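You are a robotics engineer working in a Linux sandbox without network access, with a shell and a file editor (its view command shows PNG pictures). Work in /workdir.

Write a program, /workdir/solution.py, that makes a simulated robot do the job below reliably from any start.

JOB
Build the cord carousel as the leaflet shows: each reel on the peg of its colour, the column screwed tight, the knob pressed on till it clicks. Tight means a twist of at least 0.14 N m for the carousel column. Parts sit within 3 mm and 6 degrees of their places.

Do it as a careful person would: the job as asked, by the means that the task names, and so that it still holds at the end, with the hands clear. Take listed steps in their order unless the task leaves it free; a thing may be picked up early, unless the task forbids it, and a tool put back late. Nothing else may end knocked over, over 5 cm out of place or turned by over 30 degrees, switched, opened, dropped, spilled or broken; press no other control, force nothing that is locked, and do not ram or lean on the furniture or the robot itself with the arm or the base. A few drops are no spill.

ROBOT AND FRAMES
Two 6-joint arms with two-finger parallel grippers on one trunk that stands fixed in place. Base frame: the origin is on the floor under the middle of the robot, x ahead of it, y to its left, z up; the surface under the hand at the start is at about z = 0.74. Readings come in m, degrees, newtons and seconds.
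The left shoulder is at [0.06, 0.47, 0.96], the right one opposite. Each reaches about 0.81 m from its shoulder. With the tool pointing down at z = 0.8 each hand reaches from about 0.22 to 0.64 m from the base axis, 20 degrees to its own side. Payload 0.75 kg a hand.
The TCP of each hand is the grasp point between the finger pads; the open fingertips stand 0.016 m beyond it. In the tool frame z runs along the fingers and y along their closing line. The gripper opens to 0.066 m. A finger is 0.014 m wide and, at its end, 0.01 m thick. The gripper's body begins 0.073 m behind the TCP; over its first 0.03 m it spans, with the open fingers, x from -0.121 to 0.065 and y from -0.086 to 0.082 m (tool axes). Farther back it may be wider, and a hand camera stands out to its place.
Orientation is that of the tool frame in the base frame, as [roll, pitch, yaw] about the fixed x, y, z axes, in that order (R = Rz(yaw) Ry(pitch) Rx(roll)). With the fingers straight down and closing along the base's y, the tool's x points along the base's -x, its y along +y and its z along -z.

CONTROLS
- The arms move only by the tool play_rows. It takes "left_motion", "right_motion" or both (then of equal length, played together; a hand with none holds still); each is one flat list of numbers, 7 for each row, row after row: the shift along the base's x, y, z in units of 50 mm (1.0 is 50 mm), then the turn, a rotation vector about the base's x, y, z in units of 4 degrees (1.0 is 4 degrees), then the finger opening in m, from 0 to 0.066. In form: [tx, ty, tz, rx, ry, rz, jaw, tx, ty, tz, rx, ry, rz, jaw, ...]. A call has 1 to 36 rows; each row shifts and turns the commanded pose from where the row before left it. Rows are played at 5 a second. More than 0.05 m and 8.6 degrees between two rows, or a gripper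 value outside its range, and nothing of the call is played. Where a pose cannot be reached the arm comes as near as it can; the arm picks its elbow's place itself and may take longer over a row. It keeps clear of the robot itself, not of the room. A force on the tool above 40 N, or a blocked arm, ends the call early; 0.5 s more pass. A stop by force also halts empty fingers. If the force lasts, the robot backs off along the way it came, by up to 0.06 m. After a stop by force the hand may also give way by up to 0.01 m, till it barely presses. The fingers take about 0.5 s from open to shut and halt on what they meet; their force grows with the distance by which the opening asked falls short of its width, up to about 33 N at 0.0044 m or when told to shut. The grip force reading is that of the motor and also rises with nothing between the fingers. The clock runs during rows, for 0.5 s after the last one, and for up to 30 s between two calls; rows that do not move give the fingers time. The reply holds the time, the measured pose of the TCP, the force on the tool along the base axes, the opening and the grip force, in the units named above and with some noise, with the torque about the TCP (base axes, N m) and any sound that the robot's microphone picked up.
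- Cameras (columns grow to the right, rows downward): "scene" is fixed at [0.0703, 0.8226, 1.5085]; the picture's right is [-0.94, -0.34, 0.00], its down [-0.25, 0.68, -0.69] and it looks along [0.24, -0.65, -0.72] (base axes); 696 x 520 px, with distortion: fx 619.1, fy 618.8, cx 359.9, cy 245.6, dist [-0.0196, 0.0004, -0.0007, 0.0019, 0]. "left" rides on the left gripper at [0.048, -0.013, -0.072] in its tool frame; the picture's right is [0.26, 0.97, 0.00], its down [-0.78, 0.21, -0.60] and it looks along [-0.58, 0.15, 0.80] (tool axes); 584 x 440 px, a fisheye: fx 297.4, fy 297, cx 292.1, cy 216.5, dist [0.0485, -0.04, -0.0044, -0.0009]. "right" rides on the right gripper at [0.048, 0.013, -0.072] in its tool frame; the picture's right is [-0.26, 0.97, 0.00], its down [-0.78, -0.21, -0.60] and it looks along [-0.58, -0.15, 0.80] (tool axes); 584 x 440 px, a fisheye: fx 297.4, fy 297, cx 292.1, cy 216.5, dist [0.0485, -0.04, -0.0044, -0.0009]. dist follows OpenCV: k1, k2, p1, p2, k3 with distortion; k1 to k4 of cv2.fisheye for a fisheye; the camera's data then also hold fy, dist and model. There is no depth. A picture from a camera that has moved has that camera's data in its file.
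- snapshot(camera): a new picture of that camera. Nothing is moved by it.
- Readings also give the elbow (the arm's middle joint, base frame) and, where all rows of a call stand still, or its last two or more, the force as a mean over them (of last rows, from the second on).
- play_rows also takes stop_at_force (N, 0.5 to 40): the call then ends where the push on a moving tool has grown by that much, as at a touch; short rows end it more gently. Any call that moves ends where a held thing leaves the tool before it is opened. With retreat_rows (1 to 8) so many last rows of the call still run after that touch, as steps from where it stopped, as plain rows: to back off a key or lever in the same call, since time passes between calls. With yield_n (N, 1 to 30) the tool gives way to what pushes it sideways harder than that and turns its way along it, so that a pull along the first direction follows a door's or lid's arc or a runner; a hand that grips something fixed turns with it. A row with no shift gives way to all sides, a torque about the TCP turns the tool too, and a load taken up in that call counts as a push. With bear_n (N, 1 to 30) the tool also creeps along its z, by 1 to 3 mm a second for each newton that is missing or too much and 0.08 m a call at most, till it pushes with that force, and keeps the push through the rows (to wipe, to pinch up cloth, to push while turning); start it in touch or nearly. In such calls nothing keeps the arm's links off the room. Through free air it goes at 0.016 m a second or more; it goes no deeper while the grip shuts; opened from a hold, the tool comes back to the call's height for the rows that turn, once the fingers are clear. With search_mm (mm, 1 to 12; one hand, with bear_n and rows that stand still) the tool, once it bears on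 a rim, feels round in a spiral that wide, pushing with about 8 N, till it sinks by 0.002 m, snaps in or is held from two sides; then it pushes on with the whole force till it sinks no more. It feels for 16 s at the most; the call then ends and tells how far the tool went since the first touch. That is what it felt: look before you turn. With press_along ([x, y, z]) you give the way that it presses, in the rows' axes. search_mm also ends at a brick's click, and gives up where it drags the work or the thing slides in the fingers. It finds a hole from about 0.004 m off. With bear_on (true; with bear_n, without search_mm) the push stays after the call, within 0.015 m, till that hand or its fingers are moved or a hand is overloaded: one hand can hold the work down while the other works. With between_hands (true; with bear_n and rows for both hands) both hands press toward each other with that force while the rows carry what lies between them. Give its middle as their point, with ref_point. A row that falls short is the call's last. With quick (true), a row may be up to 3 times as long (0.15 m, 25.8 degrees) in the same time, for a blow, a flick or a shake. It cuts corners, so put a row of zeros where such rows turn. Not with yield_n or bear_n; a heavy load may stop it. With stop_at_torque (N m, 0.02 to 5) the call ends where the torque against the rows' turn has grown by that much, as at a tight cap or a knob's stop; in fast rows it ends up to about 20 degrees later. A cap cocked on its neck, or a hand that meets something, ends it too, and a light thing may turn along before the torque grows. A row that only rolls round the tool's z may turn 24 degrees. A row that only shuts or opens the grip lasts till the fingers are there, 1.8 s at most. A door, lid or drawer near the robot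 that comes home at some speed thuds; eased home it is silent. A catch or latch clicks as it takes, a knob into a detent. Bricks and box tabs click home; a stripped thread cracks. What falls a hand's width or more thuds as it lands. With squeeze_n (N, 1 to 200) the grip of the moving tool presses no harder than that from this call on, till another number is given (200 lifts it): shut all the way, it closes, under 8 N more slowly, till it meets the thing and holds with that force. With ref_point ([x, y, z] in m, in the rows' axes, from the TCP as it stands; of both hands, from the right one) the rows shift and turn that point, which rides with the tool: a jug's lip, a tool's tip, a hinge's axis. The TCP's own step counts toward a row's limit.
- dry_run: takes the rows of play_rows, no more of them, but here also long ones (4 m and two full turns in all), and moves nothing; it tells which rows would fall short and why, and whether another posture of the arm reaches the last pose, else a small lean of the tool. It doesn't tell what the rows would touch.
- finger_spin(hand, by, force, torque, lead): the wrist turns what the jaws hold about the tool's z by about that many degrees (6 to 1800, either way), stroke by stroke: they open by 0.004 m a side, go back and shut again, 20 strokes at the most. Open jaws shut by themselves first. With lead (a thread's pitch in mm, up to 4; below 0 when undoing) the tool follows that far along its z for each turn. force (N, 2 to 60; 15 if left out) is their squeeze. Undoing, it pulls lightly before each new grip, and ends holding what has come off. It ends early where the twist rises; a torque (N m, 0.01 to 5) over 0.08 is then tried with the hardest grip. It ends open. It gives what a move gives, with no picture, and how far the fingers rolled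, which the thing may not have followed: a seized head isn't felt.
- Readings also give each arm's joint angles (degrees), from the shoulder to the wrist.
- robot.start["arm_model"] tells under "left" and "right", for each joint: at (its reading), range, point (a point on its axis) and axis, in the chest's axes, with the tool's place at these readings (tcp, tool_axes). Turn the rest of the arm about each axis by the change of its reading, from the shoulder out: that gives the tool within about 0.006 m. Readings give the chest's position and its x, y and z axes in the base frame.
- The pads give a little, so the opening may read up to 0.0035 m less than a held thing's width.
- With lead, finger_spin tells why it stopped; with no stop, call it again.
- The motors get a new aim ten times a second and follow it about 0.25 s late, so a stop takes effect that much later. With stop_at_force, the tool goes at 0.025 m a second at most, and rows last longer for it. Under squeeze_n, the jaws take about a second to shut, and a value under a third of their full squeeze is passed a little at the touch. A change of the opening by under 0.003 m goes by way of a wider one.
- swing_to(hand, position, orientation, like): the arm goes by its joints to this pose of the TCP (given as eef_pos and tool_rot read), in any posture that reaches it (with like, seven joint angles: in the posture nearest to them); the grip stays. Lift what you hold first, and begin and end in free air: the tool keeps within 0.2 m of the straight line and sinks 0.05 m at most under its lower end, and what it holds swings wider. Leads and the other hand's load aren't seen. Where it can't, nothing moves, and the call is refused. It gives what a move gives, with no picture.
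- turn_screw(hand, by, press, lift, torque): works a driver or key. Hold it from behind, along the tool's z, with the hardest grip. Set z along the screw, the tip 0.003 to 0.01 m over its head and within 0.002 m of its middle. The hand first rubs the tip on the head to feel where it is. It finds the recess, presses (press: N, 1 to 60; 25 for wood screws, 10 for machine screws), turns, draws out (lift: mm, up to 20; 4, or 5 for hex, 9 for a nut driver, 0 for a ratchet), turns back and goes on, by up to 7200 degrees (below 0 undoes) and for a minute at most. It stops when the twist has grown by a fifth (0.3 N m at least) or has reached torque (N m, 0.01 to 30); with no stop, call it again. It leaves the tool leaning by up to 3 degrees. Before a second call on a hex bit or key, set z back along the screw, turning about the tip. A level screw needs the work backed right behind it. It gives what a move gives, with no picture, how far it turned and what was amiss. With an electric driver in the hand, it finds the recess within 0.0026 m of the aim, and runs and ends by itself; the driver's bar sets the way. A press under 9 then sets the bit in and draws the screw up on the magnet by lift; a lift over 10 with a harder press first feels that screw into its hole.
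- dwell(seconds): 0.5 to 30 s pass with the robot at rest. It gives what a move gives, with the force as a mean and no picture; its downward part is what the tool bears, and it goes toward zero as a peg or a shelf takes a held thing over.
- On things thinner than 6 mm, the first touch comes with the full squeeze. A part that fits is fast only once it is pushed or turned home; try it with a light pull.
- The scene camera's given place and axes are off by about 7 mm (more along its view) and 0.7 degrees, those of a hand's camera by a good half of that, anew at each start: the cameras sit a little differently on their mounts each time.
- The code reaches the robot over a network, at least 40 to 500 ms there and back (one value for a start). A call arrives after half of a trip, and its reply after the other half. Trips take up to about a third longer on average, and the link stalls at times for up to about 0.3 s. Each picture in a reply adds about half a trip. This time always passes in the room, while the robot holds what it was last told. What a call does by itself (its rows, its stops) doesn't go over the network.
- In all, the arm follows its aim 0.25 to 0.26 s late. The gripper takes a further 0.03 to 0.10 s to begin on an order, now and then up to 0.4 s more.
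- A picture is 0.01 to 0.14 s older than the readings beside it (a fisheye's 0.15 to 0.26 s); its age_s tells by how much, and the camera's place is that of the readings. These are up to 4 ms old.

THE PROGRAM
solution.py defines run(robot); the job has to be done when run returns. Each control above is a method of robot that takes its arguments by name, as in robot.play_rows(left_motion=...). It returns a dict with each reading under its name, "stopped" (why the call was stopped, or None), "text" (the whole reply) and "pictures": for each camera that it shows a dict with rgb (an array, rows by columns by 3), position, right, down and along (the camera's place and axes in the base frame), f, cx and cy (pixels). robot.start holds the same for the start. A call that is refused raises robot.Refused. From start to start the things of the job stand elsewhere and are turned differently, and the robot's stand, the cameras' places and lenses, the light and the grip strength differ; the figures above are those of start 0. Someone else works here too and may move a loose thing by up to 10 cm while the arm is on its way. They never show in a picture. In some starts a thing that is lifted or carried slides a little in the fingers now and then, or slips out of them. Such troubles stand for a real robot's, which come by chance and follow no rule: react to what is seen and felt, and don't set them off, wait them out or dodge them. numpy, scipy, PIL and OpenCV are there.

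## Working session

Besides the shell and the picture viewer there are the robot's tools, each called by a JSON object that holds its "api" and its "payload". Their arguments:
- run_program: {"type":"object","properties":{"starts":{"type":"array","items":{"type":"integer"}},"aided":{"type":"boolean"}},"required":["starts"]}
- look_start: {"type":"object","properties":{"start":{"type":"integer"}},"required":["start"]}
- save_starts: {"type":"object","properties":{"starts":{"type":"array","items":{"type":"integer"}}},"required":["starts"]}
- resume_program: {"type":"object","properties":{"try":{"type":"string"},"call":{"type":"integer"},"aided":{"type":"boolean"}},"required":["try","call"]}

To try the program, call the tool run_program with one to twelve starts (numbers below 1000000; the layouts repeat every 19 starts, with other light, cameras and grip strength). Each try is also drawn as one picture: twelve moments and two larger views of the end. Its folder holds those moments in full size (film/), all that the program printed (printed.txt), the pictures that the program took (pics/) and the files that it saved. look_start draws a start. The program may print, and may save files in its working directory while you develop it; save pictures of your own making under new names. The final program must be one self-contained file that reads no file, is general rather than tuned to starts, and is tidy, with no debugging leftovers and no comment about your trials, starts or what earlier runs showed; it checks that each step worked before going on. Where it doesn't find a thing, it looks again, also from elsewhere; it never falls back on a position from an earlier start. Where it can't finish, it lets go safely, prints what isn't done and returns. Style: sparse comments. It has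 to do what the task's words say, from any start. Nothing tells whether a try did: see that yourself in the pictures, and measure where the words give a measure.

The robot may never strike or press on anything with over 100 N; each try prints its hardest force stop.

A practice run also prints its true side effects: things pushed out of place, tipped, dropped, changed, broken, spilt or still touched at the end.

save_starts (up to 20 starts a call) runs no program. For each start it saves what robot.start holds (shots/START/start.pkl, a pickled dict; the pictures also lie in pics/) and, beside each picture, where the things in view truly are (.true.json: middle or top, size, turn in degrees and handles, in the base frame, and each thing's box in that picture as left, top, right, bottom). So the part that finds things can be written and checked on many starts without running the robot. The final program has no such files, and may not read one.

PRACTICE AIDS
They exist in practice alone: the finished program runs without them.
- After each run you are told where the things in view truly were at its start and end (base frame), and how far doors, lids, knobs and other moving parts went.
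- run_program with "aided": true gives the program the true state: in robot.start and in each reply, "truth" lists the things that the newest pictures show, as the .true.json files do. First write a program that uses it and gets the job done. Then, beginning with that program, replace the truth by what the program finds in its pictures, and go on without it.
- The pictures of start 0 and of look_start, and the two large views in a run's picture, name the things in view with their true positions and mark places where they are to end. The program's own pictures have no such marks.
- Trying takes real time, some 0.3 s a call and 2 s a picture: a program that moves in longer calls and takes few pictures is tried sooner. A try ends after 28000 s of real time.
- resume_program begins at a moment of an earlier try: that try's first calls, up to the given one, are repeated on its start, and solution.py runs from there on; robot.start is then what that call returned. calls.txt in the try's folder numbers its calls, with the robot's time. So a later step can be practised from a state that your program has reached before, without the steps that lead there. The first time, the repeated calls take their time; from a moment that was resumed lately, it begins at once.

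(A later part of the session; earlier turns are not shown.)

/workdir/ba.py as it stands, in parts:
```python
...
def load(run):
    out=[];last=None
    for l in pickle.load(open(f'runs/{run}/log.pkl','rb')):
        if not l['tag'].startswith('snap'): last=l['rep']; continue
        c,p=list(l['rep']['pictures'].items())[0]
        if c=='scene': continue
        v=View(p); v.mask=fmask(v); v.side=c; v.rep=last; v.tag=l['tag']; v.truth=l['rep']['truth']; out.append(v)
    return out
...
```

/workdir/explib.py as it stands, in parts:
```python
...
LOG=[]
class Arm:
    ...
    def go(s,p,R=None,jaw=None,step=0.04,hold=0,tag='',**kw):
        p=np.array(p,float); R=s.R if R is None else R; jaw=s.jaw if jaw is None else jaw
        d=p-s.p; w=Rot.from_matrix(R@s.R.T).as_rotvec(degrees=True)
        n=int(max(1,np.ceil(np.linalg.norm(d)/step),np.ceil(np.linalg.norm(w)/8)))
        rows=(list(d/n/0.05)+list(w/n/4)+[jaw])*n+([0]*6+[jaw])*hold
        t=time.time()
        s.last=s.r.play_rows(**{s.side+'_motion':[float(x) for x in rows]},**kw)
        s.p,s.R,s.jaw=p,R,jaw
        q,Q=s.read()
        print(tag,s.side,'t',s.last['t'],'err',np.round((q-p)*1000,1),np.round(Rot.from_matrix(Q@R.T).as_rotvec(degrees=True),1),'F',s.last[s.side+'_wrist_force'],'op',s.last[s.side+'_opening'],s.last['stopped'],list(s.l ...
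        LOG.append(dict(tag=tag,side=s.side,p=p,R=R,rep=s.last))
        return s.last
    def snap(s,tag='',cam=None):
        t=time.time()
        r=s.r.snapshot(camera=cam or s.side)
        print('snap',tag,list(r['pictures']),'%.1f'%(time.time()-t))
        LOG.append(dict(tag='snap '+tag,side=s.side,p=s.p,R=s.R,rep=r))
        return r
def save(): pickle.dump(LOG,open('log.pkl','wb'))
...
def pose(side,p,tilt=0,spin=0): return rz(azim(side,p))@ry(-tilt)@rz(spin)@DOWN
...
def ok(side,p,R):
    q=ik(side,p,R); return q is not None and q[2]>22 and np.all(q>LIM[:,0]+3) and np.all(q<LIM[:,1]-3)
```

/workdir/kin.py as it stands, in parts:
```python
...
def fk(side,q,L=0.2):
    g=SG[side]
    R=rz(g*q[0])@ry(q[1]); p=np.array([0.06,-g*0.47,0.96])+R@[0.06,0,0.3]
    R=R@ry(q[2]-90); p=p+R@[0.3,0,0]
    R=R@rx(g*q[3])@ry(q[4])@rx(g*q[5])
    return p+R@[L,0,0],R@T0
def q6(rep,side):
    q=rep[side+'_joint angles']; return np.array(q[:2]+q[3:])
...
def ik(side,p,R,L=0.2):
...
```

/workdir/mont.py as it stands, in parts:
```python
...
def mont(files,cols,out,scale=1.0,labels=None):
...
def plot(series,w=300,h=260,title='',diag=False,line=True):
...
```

```bash
cd /workdir; cat > st2.py <<'E'
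from ba import *
L=pickle.load(open(f'runs/004_start10/log.pkl','rb')); side='left'; q0=None
for l in L:
    if l['tag'] in('stair','dwell') and l['side']==side:
        r=l['rep']; Q=Rot.from_euler('xyz',r[side+'_tool_rot'],degrees=True).as_matrix()
        c=ik(side,l['p'],l['R']); m=ik(side,r[side+'_eef_pos'],Q)
        if q0 is None: q0=c
        print(c-q0,m-c,q6(r,side)-m,(r[side+'_eef_pos']-l['p'])*1000,r[side+'_mean force'])
E
python3 st2.py
```

```text
[0. 0. 0. 0. 0. 0.] [-0.39 -0.75  0.89  0.73  0.27 -0.69] [ 0.04  0.04 -0.1  -0.03 -0.05 -0.01] [-1.63  4.08  2.28] [-7.9, 11.41, -0.93]
[ 0.09  0.3  -0.3   0.3   0.3   0.3 ] [-0.48 -0.77  0.95  0.85  0.21 -0.59] [ 0.04  0.16 -0.17 -0.05  0.01 -0.01] [-1.35  4.36  2.16] [-7.76, 10.9, -0.94]
[ 0.18  0.6  -0.6   0.6   0.6   0.6 ] [-0.54 -0.89  1.07  0.76  0.12 -0.9 ] [ 0.01  0.09 -0.09  0.04  0.    0.  ] [-0.67  4.93  2.73] [-8.08, 11.45, -1.01]
[ 0.27  0.9  -0.9   0.9   0.9   0.9 ] [-0.47 -0.75  0.93  0.88  0.09 -0.63] [ 0.05  0.14 -0.14  0.02  0.03 -0.07] [-1.18  3.8   2.19] [-8.13, 11.64, -0.73]
[ 0.36  1.2  -1.2   1.2   1.2   1.2 ] [-0.53 -0.95  1.3   0.8  -0.28 -0.86] [ 0.02  0.25 -0.21  0.    0.1  -0.14] [-0.58  4.46  2.15] [-7.84, 11.29, -0.63]
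[ 0.45  1.5  -1.5   1.5   1.5   1.5 ] [-0.51 -0.9   1.13  0.72 -0.3  -0.58] [ 0.01  0.09 -0.05 -0.02  0.02 -0.12] [-0.07  3.81  2.51] [-7.19, 10.29, -0.26]
[ 0.54  1.8  -1.8   1.8   1.8   1.8 ] [-0.41 -0.7   0.92  0.65  0.   -0.72] [ 0.02  0.1  -0.13 -0.05  0.02 -0.08] [-0.76  3.66  1.86] [-7.12, 10.19, -0.6]
[ 0.45  1.5  -1.5   1.5   1.5   1.5 ] [-0.34 -0.45  0.46  0.94  0.51 -0.43] [ 0.04  0.14 -0.18 -0.04  0.11 -0.07] [-2.07  2.61  1.91] [-8.09, 11.25, -1.09]
[ 0.36  1.2  -1.2   1.2   1.2   1.2 ] [-0.23 -0.16  0.19  0.91  0.23 -0.56] [ 0.01  0.15 -0.2  -0.01  0.09 -0.04] [-1.68  0.56  0.65] [3.76, -5.15, 1.59]
[ 0.27  0.9  -0.9   0.9   0.9   0.9 ] [-0.25  0.21 -0.18  1.21  0.63 -0.37] [-0.07  0.08 -0.03 -0.01 -0.01 -0.03] [-2.38  0.2  -0.81] [4.01, -5.92, 0.9]
[ 0.18  0.6  -0.6   0.6   0.6   0.6 ] [-0.32  0.48  0.02  1.29  0.48 -0.59] [-0.01  0.11 -0.13  0.01  0.04 -0.01] [-2.57  1.03 -4.27] [7.01, -9.94, 0.08]
[ 0.09  0.3  -0.3   0.3   0.3   0.3 ] [-0.28  0.72  0.42  1.26  0.06 -0.79] [-0.06  0.17 -0.13  0.04  0.06 -0.01] [-3.25  1.56 -8.44] [6.57, -9.21, -1.06]
[0. 0. 0. 0. 0. 0.] [-0.24  0.98  0.14  1.04  0.28 -0.52] [-0.01  0.11 -0.15  0.06  0.04  0.02] [-2.83  1.58 -9.42] [8.14, -11.59, -2.04]
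[-0.09 -0.3   0.3  -0.3  -0.3  -0.3 ] [-0.19  1.09 -0.18  0.82  0.6  -0.52] [ 0.03  0.11 -0.13  0.08  0.02 -0.08] [-2.4  1.5 -8.8] [8.79, -12.51, -2.06]
[-0.18 -0.6   0.6  -0.6  -0.6  -0.6 ] [-0.32  1.03 -0.01  1.12  0.39 -0.45] [-0.05  0.16 -0.11 -0.02  0.03 -0.05] [-2.26  1.61 -9.19] [8.23, -11.36, -2.27]
[-0.27 -0.9   0.9  -0.9  -0.9  -0.9 ] [-0.26  1.21 -0.34  0.99  0.74 -0.68] [-0.02  0.08 -0.07 -0.09 -0.02 -0.02] [-2.21  1.42 -9.18] [8.83, -12.32, -1.98]
[-0.36 -1.2   1.2  -1.2  -1.2  -1.2 ] [-0.28  1.25 -0.5   1.19  0.95 -0.46] [-0.01  0.14 -0.12  0.01  0.07 -0.14] [-2.66  1.11 -8.77] [9.08, -12.33, -2.68]
[-0.45 -1.5   1.5  -1.5  -1.5  -1.5 ] [-0.24  0.98  0.04  1.3   0.38 -0.66] [ 0.04  0.11 -0.15  0.    0.04 -0.04] [-3.4   0.91 -9.07] [10.31, -14.28, -1.35]
[-0.54 -1.8   1.8  -1.8  -1.8  -1.8 ] [-0.22  1.12 -0.21  1.08  0.67 -0.79] [ 0.01  0.17 -0.1   0.02  0.05 -0.01] [-2.93  1.2  -9.08] [9.51, -13.69, -2.01]
[-0.63 -2.1   2.1  -2.1  -2.1  -2.1 ] [-0.36  1.29 -0.41  1.39  0.91 -0.73] [-0.06  0.21 -0.2   0.01  0.11 -0.07] [-2.75  1.38 -9.59] [6.93, -9.38, -3.17]
[-0.72 -2.4   2.4  -2.4  -2.4  -2.4 ] [-0.42  1.04 -0.    1.51  0.43 -1.02] [ 0.09  0.15 -0.11 -0.01  0.09  0.02] [-2.66  1.46 -9.5 ] [9.28, -13.02, -1.5]
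[-0.63 -2.1   2.1  -2.1  -2.1  -2.1 ] [-0.47  0.73  0.28  1.1   0.16 -0.65] [ 0.05  0.06 -0.09 -0.    0.06 -0.05] [-1.25  2.58 -8.09] [8.31, -10.59, -1.7]
[-0.54 -1.8   1.8  -1.8  -1.8  -1.8 ] [-0.48  0.39  0.57  0.88  0.41 -0.9 ] [-0.04  0.1  -0.09  0.02  0.01 -0.1 ] [-1.73  4.6  -6.48] [-1.81, 2.74, -3.64]
[-0.45 -1.5   1.5  -1.5  -1.5  -1.5 ] [-0.5   0.04  0.92  0.79  0.03 -0.78] [-0.01  0.15 -0.23  0.01  0.09 -0.02] [-1.3   4.81 -5.07] [-0.97, 1.67, -2.17]
[-0.36 -1.2   1.2  -1.2  -1.2  -1.2 ] [-0.51 -0.25  0.34  0.91  0.5  -1.02] [ 0.01  0.14 -0.16 -0.01  0.12 -0.08] [-0.66  3.41  0.43] [-5.85, 8.38, -1.91]
[-0.27 -0.9   0.9  -0.9  -0.9  -0.9 ] [-0.57 -0.45  0.28  0.91  0.68 -0.97] [-0.01  0.15 -0.09 -0.01  0.04 -0.03] [-0.21  3.82  2.62] [-7.5, 10.48, -0.49]
[-0.18 -0.6   0.6  -0.6  -0.6  -0.6 ] [-0.5  -0.7   0.54  0.82  0.36 -0.66] [ 0.03  0.09 -0.15 -0.02  0.06 -0.04] [-0.36  3.51  3.51] [-7.5, 10.21, -0.59]
[-0.09 -0.3   0.3  -0.3  -0.3  -0.3 ] [-0.55 -0.76  0.76  0.72  0.11 -0.97] [-0.01  0.15 -0.07 -0.02  0.01 -0.03] [0.2 4.  3. ] [-6.99, 10.36, -0.52]
[-0.09 -0.3   0.3  -0.3  -0.3  -0.3 ] [-0.5  -0.64  0.55  0.72  0.2  -0.92] [-0.06  0.03 -0.06 -0.02 -0.08 -0.08] [0.2 3.3 3. ] [-5.88, 8.4, -0.14]
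```

```bash
cd /workdir; cat > em2.py <<'E'
from ba import *
MOUNT={'left':(np.array([48.3,-12.9,-72.1])/1000,Rot.from_euler('xyz',[-36.67,0,75.15],degrees=True).as_matrix()),'right':(np.array([48.3,12.9,-72.1])/1000,Rot.from_euler('xyz',[-36.67,0,104.85],degrees=True).as_matrix())}
for s in (0,7,10):
  V,things,PAR=pickle.load(open(f'V4_{s}.pkl','rb'))
  for side in ['left','right']:
    mp,mR=MOUNT[side]
    W=[v for v in V if v.side==side and v.res<0.33 and ('rand' in v.tag)]; M=[]
    for v in W:
        R=v.R0@mR.T; v.q=ik(side,v.p0-R@mp,R); v.tp=v.p0-R@mp; v.tR=R
        Q=Rot.from_euler('xyz',v.rep[side+'_tool_rot'],degrees=True).as_matrix()
        M.append(np.r_[Q.T@(v.p0-v.rep[side+'_eef_pos'])*1000,Rot.from_matrix(Q.T@v.R0).as_euler('xyz',degrees=True)])
    print(s,side,len(W),np.mean(M,0),np.std(M,0))
    def model(x,v,mode):
        q=v.q+x[:6]; e=np.radians(np.cumsum([v.q[1],v.q[2]-90]))
        r2=.06*np.cos(e[0])+.3*np.sin(e[0]); r3=.3*np.cos(e[1]); r5=np.hypot(*fk(side,v.q)[1][:2,2])
        if mode>=1: q=q+np.array([0,x[12]*(r2+.6*r3-.4),x[13]*(r3-.25),0,x[14]*r5,0])
        if mode>=3: q=q+x[21:27]*(v.q-[30,30,80,0,60,0])/100
        p,R=fk(side,q)
        if mode>=2:
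            B=Rot.from_rotvec(x[18:21],degrees=True).as_matrix(); p=B@(p-[.4,0,.9])+[.4,0,.9]+x[15:18]/1000; R=B@R
        return p+R@(mp+x[6:9]/1000),R@Rot.from_rotvec(x[9:12],degrees=True).as_matrix()@mR
    for mode in (0,2,3):
        def f(x,pr=True):
            o=[]
            for v in W:
                p,R=model(x,v,mode); o.append(np.r_[(p-v.p)*1000,5*Rot.from_matrix(R@v.R.T).as_rotvec(degrees=True)])
            return np.r_[np.ravel(o)*2,x[:6]/5,x[6:9]/5,x[9:12]/.4,x[12:15]/10,x[15:18]/10,x[18:21],x[21:]/2] if pr else np.array(o)/[1,1,1,5,5,5]
        x=least_squares(f,np.zeros(27)).x; r=f(x,False); print('  ',mode,r.std(0),x[:[12,15,21,27][mode]].round(1))
E
python3 em2.py
```

```text
0 left 16 [ 48.14 -12.65 -71.97 -36.69  -0.03  75.19] [0.28 0.24 0.14 0.03 0.05 0.03]
   0 [0.97 1.69 1.36 0.09 0.07 0.04] [-0.3  0.8 -1.5 -0.6  3.  -1.5  1.9 -0.4  3.1  0.3 -0.2  0. ]
   2 [0.18 0.16 0.2  0.03 0.05 0.03] [-0.1 -0.  -0.3 -0.7  2.6 -1.   2.6  0.2  1.4  0.2 -0.3  0.   0.  -0.5 -0.2  4.7 -2.4 -1.9 -0.   0.1 -0.2]
   3 [0.17 0.16 0.2  0.03 0.05 0.03] [-0.1 -0.  -0.3 -0.7  2.6 -1.   2.6  0.1  1.5  0.2 -0.3  0.  -0.3 -0.3 -0.1  4.7 -2.4 -1.7 -0.   0.1 -0.2  0.   0.2  0.1 -0.2  0.1 -0. ]
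0 right 16 [ 48.34  12.98 -72.27 -36.69  -0.05 104.83] [0.23 0.21 0.16 0.02 0.04 0.04]
   0 [0.52 0.43 0.66 0.15 0.08 0.08] [ 0.6  0.2  0.  -1.4 -0.7  0.5 -2.9  2.9  3.4  0.   0.5 -0. ]
   2 [0.47 0.24 0.56 0.07 0.09 0.07] [ 0.6 -0.2 -0.4 -1.4 -0.3  0.4 -3.5  3.   1.8  0.   0.4 -0.  -0.2 -1.1 -0.3 -1.7 -1.  -7.8 -0.3  0.5 -0.1]
   3 [0.43 0.31 0.52 0.07 0.08 0.06] [ 0.7  0.1 -0.6 -1.4 -0.7  0.4 -3.4  3.1  2.1  0.   0.4 -0.  -1.5  0.5  0.3 -2.4 -1.7 -5.7 -0.3  0.5 -0.1 -0.3  0.6  0.4  1.   0.9  0. ]
7 left 15 [ 48.3  -13.03 -72.1  -36.68   0.01  75.23] [0.17 0.2  0.14 0.03 0.04 0.03]
   0 [0.67 0.99 0.38 0.13 0.08 0.04] [ 0.8 -0.2  0.2 -2.  -0.6  2.3 -0.5  1.2  4.4  0.2 -0.  -0. ]
   2 [0.17 0.17 0.18 0.03 0.04 0.03] [ 0.7 -0.3 -0.4 -2.1 -0.2  2.  -1.   1.9  3.8  0.2 -0.1 -0.   0.  -0.2 -0.1 -2.3 -0.9 -5.3  0.1  0.4  0.2]
   3 [0.17 0.16 0.19 0.03 0.04 0.02] [ 0.7 -0.3 -0.4 -2.1 -0.2  2.  -0.9  1.9  4.   0.2 -0.1 -0.   0.1  0.1 -0.1 -2.3 -0.8 -5.1  0.1  0.4  0.2 -0.   0.   0.1 -0.2  0.1  0. ]
7 right 16 [ 48.12  12.69 -72.36 -36.7    0.01 104.87] [0.2  0.14 0.18 0.03 0.04 0.03]
   0 [1.25 0.86 1.01 0.1  0.1  0.08] [ 1.9  0.4 -0.5 -5.9  1.  -0.1 -1.4  0.9 -3.1  0.3 -0.1 -0. ]
   2 [0.23 0.37 0.32 0.11 0.07 0.07] [ 1.8 -0.4  0.  -5.9  1.3 -0.3  0.8 -0.2 -4.5  0.3 -0.2  0.   0.9 -2.2 -0.   2.8  4.7 -5.9 -0.1  0.3  0. ]
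   3 [0.21 0.37 0.3  0.11 0.07 0.07] [ 1.8 -0.3  0.1 -5.9  1.2 -0.3  0.9 -0.1 -4.4  0.3 -0.2  0.   1.8 -4.2  0.1  2.6  4.5 -5.2 -0.1  0.2  0.  -0.1 -0.6 -0.1  0.3  0.2 -0. ]
10 left 16 [ 48.12 -12.84 -71.93 -36.58   0.03  75.18] [0.15 0.25 0.16 0.04 0.06 0.03]
   0 [0.54 1.16 0.45 0.11 0.09 0.04] [-0.8  0.2 -0.5  1.3  1.5  1.3 -4.2 -2.  -0.4  0.1 -0.1  0. ]
   2 [0.3  0.24 0.18 0.05 0.06 0.04] [-0.6  0.1  0.3  1.3  1.1  1.7 -3.7 -2.  -0.3  0.  -0.1  0.   0.3 -0.1  0.1  3.  -0.4  4.2 -0.2 -0.2 -0.2]
   3 [0.3  0.23 0.17 0.04 0.06 0.03] [-0.6  0.1  0.2  1.3  1.3  1.7 -3.7 -2.  -0.7  0.  -0.1  0.   1.6 -0.7 -0.   2.8 -0.3  3.3 -0.2 -0.2 -0.2 -0.1 -0.7 -0.1  0.7 -0.2 -0.1]
10 right 16 [ 48.17  13.   -72.25 -36.57   0.02 104.86] [0.16 0.1  0.17 0.03 0.05 0.03]
   0 [0.75 1.14 1.34 0.15 0.08 0.05] [-0.3  0.5 -1.2 -0.1  2.5  0.4 -3.1 -2.3  3.8 -0.6 -0.   0. ]
   2 [0.25 0.27 0.31 0.06 0.04 0.03] [-0.1 -0.2 -0.2 -0.3  2.4  0.9 -0.9 -0.8  0.3 -0.4 -0.2  0.   0.3 -1.1 -0.3  4.7  1.2 -3.8  0.1  0.4  0.3]
   3 [0.24 0.29 0.28 0.06 0.04 0.02] [-0.1 -0.  -0.2 -0.3  2.1  0.9 -0.9 -0.7  0.5 -0.4 -0.2  0.  -0.2 -1.1  0.1  4.4  0.8 -2.4  0.1  0.4  0.3 -0.1  0.1  0.2  0.4  0.6 -0. ]
```

```bash
cd /workdir; sed -i "s/^        print(tag,s.side,'t'/        if 0: print(tag,s.side,'t'/; s/^        print('snap'/        if 0: print('snap'/" explib.py; cat >> explib.py <<'E'
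def sync(a,p,R):
    a.last=a.r.swing_to(hand=a.side,position=[float(x) for x in p],orientation=[float(x) for x in Rot.from_matrix(R).as_euler('xyz',degrees=True)])
    a.p,a.R=np.array(p,float),R; LOG.append(dict(tag='swing',side=a.side,p=a.p,R=a.R,rep=a.last))
E
cat > e4.py <<'E'
def run(robot):
    rng=np.random.default_rng(1)
    R=Arm(robot,'right'); R.go([0.30,-0.45,1.0],pose('right',[0.30,-0.45,1.0]))
    a=Arm(robot,'left'); s='left'
    p=np.array([0.40,0.14,0.93]); sync(a,p,pose(s,p))
    for k in range(5): a.go(a.p,tag='zero')
    for k in range(14): a.go(a.p-[0,0,.002],tag='down')
    for k in range(8): a.go(a.p+[0.0005,0,0],tag='x')
    for k in range(3): a.go(a.p,tag='zero')
    for k in range(14): a.go(a.p+[0,0,.003],tag='up')
    for k in range(3): a.go(a.p-[0,0,.02],tag='slowdown',step=0.002)
    for k in range(3): a.go(a.p+[0,0,.02],tag='slowup',step=0.002)
    n=0
    while n<60:
        p=np.array([rng.uniform(.22,.62),rng.uniform(-.05,.55),rng.uniform(.87,.98)])
        Q=pose(s,p,rng.choice([0,0,10,25]),rng.uniform(-70,70))
        if not ok(s,p,Q) or not ok(s,(p+a.p)/2,Q): continue
        n+=1; a.go(p,Q,hold=2,tag='rand')
    save()
E
cat kin.py explib.py e4.py > solution.py
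```

```text
(no output)
```

{"api": "run_program", "payload": {"starts": [0,7]}}

```text
start 0: the program ran to its end; ended at 265 s after 112 calls; force stops 0; side effects: none; picture: runs/005_start0/film.png
truly, at the start (base frame, m): carousel foot middle [0.386, 0.118, 0.775], turned -91.0 degrees; thrust ring middle [0.475, 0.237, 0.745], turned -86.0 degrees; large turntable middle [0.496, 0.386, 0.757], turned -86.0 degrees; satin cord reel middle [0.257, -0.069, 0.763], turned -79.0 degrees; satin cord reel middle [0.278, 0.247, 0.763], turned -69.0 degrees; satin cord reel middle [0.241, 0.457, 0.763], turned 102.0 degrees; satin cord reel middle [0.314, -0.225, 0.763], turned -141.0 degrees; satin cord reel middle [0.345, 0.37, 0.763], turned 70.0 degrees; small turntable middle [0.486, -0.126, 0.757], turned -5.0 degrees; satin cord reel middle [0.26, 0.082, 0.763], turned -88.0 degrees; satin cord reel middle [0.41, 0.541, 0.763], turned 147.0 degrees; satin cord reel middle [0.261, 0.161, 0.763], turned 89.0 degrees; satin cord reel middle [0.261, 0.327, 0.763], turned 13.0 degrees; satin cord reel middle [0.341, -0.077, 0.763], turned 74.0 degrees; carousel column middle [0.553, 0.215, 0.787], turned -92.0 degrees; carousel knob middle [0.594, 0.096, 0.761], turned -56.0 degrees
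truly, at the end (base frame, m): carousel foot middle [0.386, 0.118, 0.775], turned -91.0 degrees; thrust ring middle [0.475, 0.237, 0.745], turned -86.0 degrees; large turntable middle [0.496, 0.386, 0.757], turned -86.0 degrees; satin cord reel middle [0.257, -0.069, 0.763], turned -79.0 degrees; satin cord reel middle [0.278, 0.247, 0.763], turned -69.0 degrees; satin cord reel middle [0.241, 0.457, 0.763], turned 102.0 degrees; satin cord reel middle [0.314, -0.225, 0.763], turned -141.0 degrees; satin cord reel middle [0.345, 0.37, 0.763], turned 70.0 degrees; small turntable middle [0.486, -0.126, 0.757], turned -5.0 degrees; satin cord reel middle [0.26, 0.082, 0.763], turned -88.0 degrees; satin cord reel middle [0.41, 0.541, 0.763], turned 147.0 degrees; satin cord reel middle [0.261, 0.161, 0.763], turned 89.0 degrees; satin cord reel middle [0.261, 0.327, 0.763], turned 13.0 degrees; satin cord reel middle [0.341, -0.077, 0.763], turned 74.0 degrees; carousel column middle [0.553, 0.215, 0.787], turned -92.0 degrees; carousel knob middle [0.594, 0.096, 0.761], turned -56.0 degrees

start 7: the program ran to its end; ended at 226 s after 112 calls; force stops 0; side effects: none; picture: runs/005_start7/film.png
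truly, at the start (base frame, m): carousel foot middle [0.409, 0.158, 0.775], turned -93.0 degrees; thrust ring middle [0.588, 0.033, 0.745], turned -164.0 degrees; large turntable middle [0.532, 0.38, 0.757], turned -12.0 degrees; satin cord reel middle [0.343, -0.245, 0.763], turned 61.0 degrees; satin cord reel middle [0.262, 0.253, 0.763], turned -8.0 degrees; satin cord reel middle [0.433, 0.57, 0.763], turned -132.0 degrees; satin cord reel middle [0.327, -0.108, 0.763], turned 59.0 degrees; satin cord reel middle [0.341, 0.297, 0.763], turned 53.0 degrees; small turntable middle [0.54, -0.179, 0.757], turned 97.0 degrees; satin cord reel middle [0.374, 0.012, 0.763], turned -86.0 degrees; satin cord reel middle [0.342, 0.526, 0.763], turned -146.0 degrees; satin cord reel middle [0.276, -0.017, 0.763], turned 130.0 degrees; satin cord reel middle [0.259, 0.41, 0.763], turned 166.0 degrees; satin cord reel middle [0.236, 0.072, 0.763], turned -147.0 degrees; carousel column middle [0.525, -0.011, 0.787], turned 76.0 degrees; carousel knob middle [0.618, 0.099, 0.761], turned -151.0 degrees
truly, at the end (base frame, m): carousel foot middle [0.409, 0.158, 0.775], turned -93.0 degrees; large turntable middle [0.532, 0.38, 0.757], turned -12.0 degrees; satin cord reel middle [0.343, -0.245, 0.763], turned 61.0 degrees; satin cord reel middle [0.262, 0.253, 0.763], turned -8.0 degrees; satin cord reel middle [0.433, 0.57, 0.763], turned -132.0 degrees; satin cord reel middle [0.327, -0.108, 0.763], turned 59.0 degrees; satin cord reel middle [0.341, 0.297, 0.763], turned 53.0 degrees; small turntable middle [0.54, -0.179, 0.757], turned 97.0 degrees; satin cord reel middle [0.374, 0.012, 0.763], turned -86.0 degrees; satin cord reel middle [0.342, 0.526, 0.763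], turned -146.0 degrees; satin cord reel middle [0.276, -0.017, 0.763], turned 130.0 degrees; satin cord reel middle [0.259, 0.41, 0.763], turned 166.0 degrees; satin cord reel middle [0.236, 0.072, 0.763], turned -147.0 degrees; carousel column middle [0.525, -0.011, 0.787], turned 76.0 degrees; masking tape roll middle [0.82, 0.55, 0.752], turned -90.0 degrees; sealed paste pot middle [0.8, 0.65, 0.781], turned -90.0 degrees
```

```bash
cd /workdir; cat > st3.py <<'E'
from ba import *
from mont import plot
side='left'
def jac(side,q):
    p,R=fk(side,q); J=np.zeros((6,6))
    for i in range(6):
        p2,R2=fk(side,q+np.eye(6)[i]*1e-3); J[:,i]=np.r_[p2-p,Rot.from_matrix(R2@R.T).as_rotvec()]/np.radians(1e-3)
    return J
ims=[];ims2=[]
for s in (0,7):
  L=pickle.load(open(f'runs/005_start{s}/log.pkl','rb')); D=[]; prev=None
  for l in L:
    if l['side']!=side: continue
    r=l['rep']; Q=Rot.from_euler('xyz',r[side+'_tool_rot'],degrees=True).as_matrix()
    c=ik(side,l['p'],l['R']); m=ik(side,r[side+'_eef_pos'],Q)
    tau=jac(side,m).T@np.r_[r[side+'_wrist_force'],r[side+'_ft_torque']]
    if l['tag']!='rand' and s==0: print(l['tag'],m-c,(r[side+'_eef_pos']-l['p'])*1000,Rot.from_matrix(Q@l['R'].T).as_rotvec(degrees=True),tau)
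    if l['tag']=='rand': D.append(np.r_[m-c,tau,m,m-prev])
    prev=m
  D=np.array(D); np.save(f'fr{s}.npy',D)
  e=np.radians(np.c_[D[:,13],D[:,13]+D[:,14]-90]); rad=.06*np.cos(e[:,0])+.3*np.sin(e[:,0])+.3*np.cos(e[:,1])
  ims+=[plot([(D[:,j],D[:,6+j])],title=f'tau vs lag {j}',line=False) for j in range(6)]
  ims+=[plot([(rad[m],D[m,j]) for m in (D[:,18+j]>1,D[:,18+j]<-1)],title=f'lag vs reach {j}',line=False) for j in range(6)]
mont(ims,6,'v/a.png')
E
python3 st3.py
```

```text
swing [-0.17  0.34  0.87  0.12  0.3   0.45] [-3.2  4.5 -7.1] [0.97 1.15 0.65] [0.14 0.73 3.29 0.19 2.37 0.07]
zero [-0.14  0.34  0.81  0.   -0.15  0.01] [-1.8  3.3 -6.9] [0.7  0.72 0.14] [ 0.03  0.33  2.41  0.03  1.58 -0.  ]
zero [-0.14  0.37  0.75  0.   -0.12  0.01] [-1.7  3.2 -6.8] [0.7  0.72 0.14] [-0.42  0.52  2.39 -0.19  1.49 -0.01]
zero [-0.13  0.38  0.73  0.   -0.11  0.02] [-1.7  3.1 -6.8] [0.7  0.72 0.14] [0.1  0.18 2.1  0.04 1.43 0.04]
zero [-0.12  0.39  0.71  0.   -0.1   0.03] [-1.7  3.  -6.8] [0.7  0.72 0.14] [-0.2  -0.07  1.76 -0.09  1.29  0.01]
zero [-0.12  0.42  0.66  0.   -0.08  0.03] [-1.6  2.9 -6.8] [0.7  0.72 0.14] [ 0.42  0.03  1.4   0.2   0.98 -0.  ]
down [-0.12  0.35  0.4  -0.    0.25 -0.07] [-1.5  2.8 -4.9] [0.7  0.72 0.04] [ 0.12 -0.39  0.66  0.07  0.84  0.02]
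down [-0.11  0.35  0.17 -0.    0.28 -0.07] [-0.8  2.1 -3.7] [0.56 0.57 0.04] [-0.02 -1.25 -0.22 -0.03  0.6   0.01]
down [-0.09  0.3   0.01 -0.    0.29 -0.04] [-0.4  1.4 -2.5] [0.42 0.43 0.04] [ 0.1  -1.76 -0.91  0.02  0.28  0.03]
down [-0.09  0.36 -0.12 -0.    0.26 -0.04] [ 0.1  0.9 -2.4] [0.35 0.36 0.04] [ 0.46 -1.82 -1.58  0.19 -0.22 -0.01]
down [-0.09  0.44 -0.27 -0.    0.33 -0.04] [ 0.4  0.6 -2.3] [0.35 0.36 0.04] [ 0.03 -1.92 -1.66  0.   -0.23 -0.01]
down [-0.11  0.29 -0.08 -0.    0.19 -0.07] [ 0.3  1.  -2. ] [0.28 0.29 0.04] [-0.41 -1.93 -1.56 -0.19 -0.17 -0.01]
down [-0.06  0.3  -0.1  -0.    0.3  -0.02] [-0.2  0.9 -2. ] [0.35 0.36 0.04] [-0.22 -1.81 -1.36 -0.09 -0.03  0.03]
down [-0.06  0.34 -0.14 -0.    0.3  -0.02] [-0.1  0.8 -2.1] [0.35 0.36 0.04] [-0.14 -1.77 -1.44 -0.04 -0.14  0.05]
down [-0.09  0.27 -0.03 -0.    0.26 -0.04] [-0.2  1.2 -2.1] [0.35 0.36 0.04] [-0.08 -2.   -1.72 -0.06 -0.22  0.  ]
down [-0.08  0.36 -0.03 -0.    0.17 -0.03] [-0.1  1.  -2.8] [0.35 0.36 0.04] [-0.25 -1.46 -1.07 -0.08 -0.    0.02]
down [-0.04  0.29 -0.06  0.    0.27  0.  ] [-0.4  0.9 -2.1] [0.35 0.36 0.04] [-0.13 -1.6  -1.46 -0.05 -0.22  0.01]
down [-0.1   0.28 -0.07 -0.    0.29 -0.05] [-0.1  1.2 -2. ] [0.35 0.36 0.04] [-0.26 -1.8  -1.49 -0.1  -0.14  0.01]
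down [-0.05  0.25 -0.08 -0.    0.32 -0.01] [-0.4  1.  -1.7] [0.35 0.36 0.04] [ 0.01 -1.74 -1.64  0.03 -0.3   0.04]
down [-0.05  0.26  0.09 -0.    0.15 -0.01] [-0.6  1.2 -2.6] [0.35 0.36 0.04] [-0.23 -1.37 -1.05 -0.1  -0.02  0.01]
x [-0.    0.24  0.19 -0.    0.17  0.04] [-1.3  1.3 -2.9] [0.42 0.43 0.04] [-0.02 -1.96 -1.76 -0.01 -0.28  0.01]
x [0.05 0.32 0.35 0.   0.02 0.09] [-1.9  1.3 -4.4] [0.49 0.5  0.04] [-0.02 -0.59  1.04 -0.02  1.04  0.01]
x [0.09 0.33 0.38 0.   0.09 0.13] [-2.4  1.3 -4.6] [0.56 0.57 0.04] [ 0.04 -0.68  0.8   0.03  0.9   0.03]
x [ 0.13  0.27  0.5  -0.    0.03  0.08] [-2.9  1.3 -4.7] [ 0.56  0.57 -0.06] [-0.21 -0.22  1.26 -0.07  1.   -0.  ]
x [ 0.14  0.44  0.58 -0.    0.08 -0.01] [-3.5  1.8 -6.5] [ 0.77  0.79 -0.16] [-0.22  0.82  3.13 -0.1   1.88  0.01]
x [ 0.17  0.35  0.73 -0.   -0.08  0.02] [-3.8  1.7 -6.5] [ 0.7   0.72 -0.16] [-0.16  0.36  2.31 -0.06  1.51 -0.  ]
x [ 0.17  0.31  0.8  -0.01 -0.01  0.02] [-4.2  2.1 -6.5] [ 0.77  0.79 -0.16] [0.29 1.29 4.01 0.13 2.33 0.01]
x [ 0.24  0.41  0.79 -0.01 -0.1   0.09] [-4.4  1.5 -7.3] [ 0.77  0.79 -0.16] [0.02 0.82 3.74 0.02 2.37 0.01]
zero [ 0.23  0.45  0.71 -0.01 -0.06  0.08] [-4.2  1.4 -7.2] [ 0.77  0.79 -0.16] [ 0.22  0.9   3.48  0.08  2.15 -0.01]
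zero [ 0.22  0.48  0.64 -0.01 -0.02  0.07] [-4.   1.3 -7.1] [ 0.77  0.79 -0.16] [-0.02  1.06  3.42  0.01  2.04  0.03]
zero [ 0.22  0.5   0.58 -0.01  0.02  0.07] [-3.9  1.2 -7. ] [ 0.77  0.79 -0.16] [-0.    0.53  2.67  0.06  1.72  0.03]
up [ 0.19  0.69  0.76 -0.01 -0.04  0.04] [-4.3  2.  -9.4] [ 0.98  1.   -0.16] [0.48 1.31 3.44 0.21 1.88 0.03]
up [ 0.19  0.85  0.74 -0.01 -0.09 -0.06] [ -4.2   1.9 -10.7] [ 1.05  1.07 -0.26] [-0.11  1.18  2.17 -0.01  0.96  0.03]
up [ 0.12  1.03  0.83 -0.01 -0.06 -0.03] [ -4.3   2.8 -12.6] [ 1.26  1.29 -0.16] [-0.02  1.79  2.65 -0.03  1.06  0.  ]
up [ 0.13  1.2   1.09 -0.01 -0.29 -0.02] [ -4.8   3.2 -15.3] [ 1.39  1.43 -0.16] [ 0.24  1.84  2.46  0.08  0.86 -0.02]
up [ 0.11  1.38  0.66 -0.01 -0.04 -0.04] [ -3.8   2.4 -14.7] [ 1.39  1.43 -0.16] [-0.26  1.29  0.87 -0.11 -0.09  0.02]
up [ 0.08  1.51  0.84 -0.02 -0.16 -0.07] [ -4.    3.  -16.7] [ 1.53  1.58 -0.16] [-0.07  2.53  2.37 -0.04  0.48  0.  ]
up [ 0.12  1.66  0.85 -0.02 -0.1  -0.03] [ -4.4   2.9 -17.9] [ 1.67  1.72 -0.16] [0.39 2.46 2.   0.18 0.23 0.02]
up [ 0.13  1.75  0.81 -0.02 -0.06 -0.02] [ -4.4   2.8 -18.5] [ 1.74  1.79 -0.16] [-0.05  2.75  2.04 -0.03  0.12 -0.03]
up [ 0.13  1.9   0.74 -0.02 -0.04 -0.02] [ -4.2   2.6 -19.4] [ 1.81  1.86 -0.16] [-0.17  2.73  1.59 -0.09 -0.25  0.  ]
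up [ 0.12  1.93  0.88 -0.02 -0.21 -0.04] [ -4.1   2.7 -20.4] [ 1.81  1.86 -0.16] [-0.37  2.47  1.47 -0.14 -0.17 -0.  ]
up [ 0.13  2.    0.91 -0.02 -0.11 -0.02] [ -4.5   2.9 -21.1] [ 1.95  2.01 -0.16] [ 0.39  2.9   1.24  0.16 -0.56 -0.04]
up [ 0.12  1.98  0.93 -0.02 -0.1  -0.03] [ -4.4   2.9 -21. ] [ 1.95  2.01 -0.16] [ 0.22  2.55  1.03  0.08 -0.58 -0.01]
up [ 0.12  2.01  0.89 -0.02 -0.2  -0.03] [ -3.9   2.5 -21.1] [ 1.88  1.93 -0.16] [ 0.28  2.57  0.74  0.14 -0.81 -0.02]
up [ 0.11  1.94  1.12 -0.02 -0.26 -0.04] [ -4.4   3.  -21.7] [ 1.95  2.01 -0.16] [ 0.2   2.69  1.2   0.08 -0.53 -0.02]
slowdown [ 0.09  0.99 -0.14 -0.01  0.35 -0.06] [-1.4  0.3 -7.5] [ 0.84  0.86 -0.16] [-0.19 -1.42 -2.68 -0.08 -1.29  0.02]
slowdown [ 0.09  0.3  -0.04 -0.    0.24 -0.06] [-1.2  0.1 -2.3] [ 0.35  0.36 -0.16] [ 0.33 -2.26 -1.78  0.1  -0.2   0.02]
slowdown [ 0.06  0.25 -0.07 -0.    0.33 -0.1 ] [-1.1  0.4 -1.7] [ 0.35  0.36 -0.16] [ 0.37 -2.03 -1.24  0.13  0.1  -0.03]
slowup [ 0.1   1.68  0.64 -0.02  0.08 -0.05] [ -4.5   3.3 -17. ] [ 1.67  1.72 -0.16] [-0.13  1.98  1.93 -0.07  0.43  0.  ]
slowup [ 0.08  2.    0.94 -0.02 -0.14 -0.07] [ -4.6   3.6 -21.2] [ 1.95  2.01 -0.16] [-0.1   2.58  0.92 -0.04 -0.67  0.02]
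slowup [ 0.11  2.13  0.72 -0.02 -0.06 -0.04] [ -3.6   2.3 -21.3] [ 1.95  2.01 -0.16] [-0.06  2.51  0.89 -0.01 -0.7   0.01]
```

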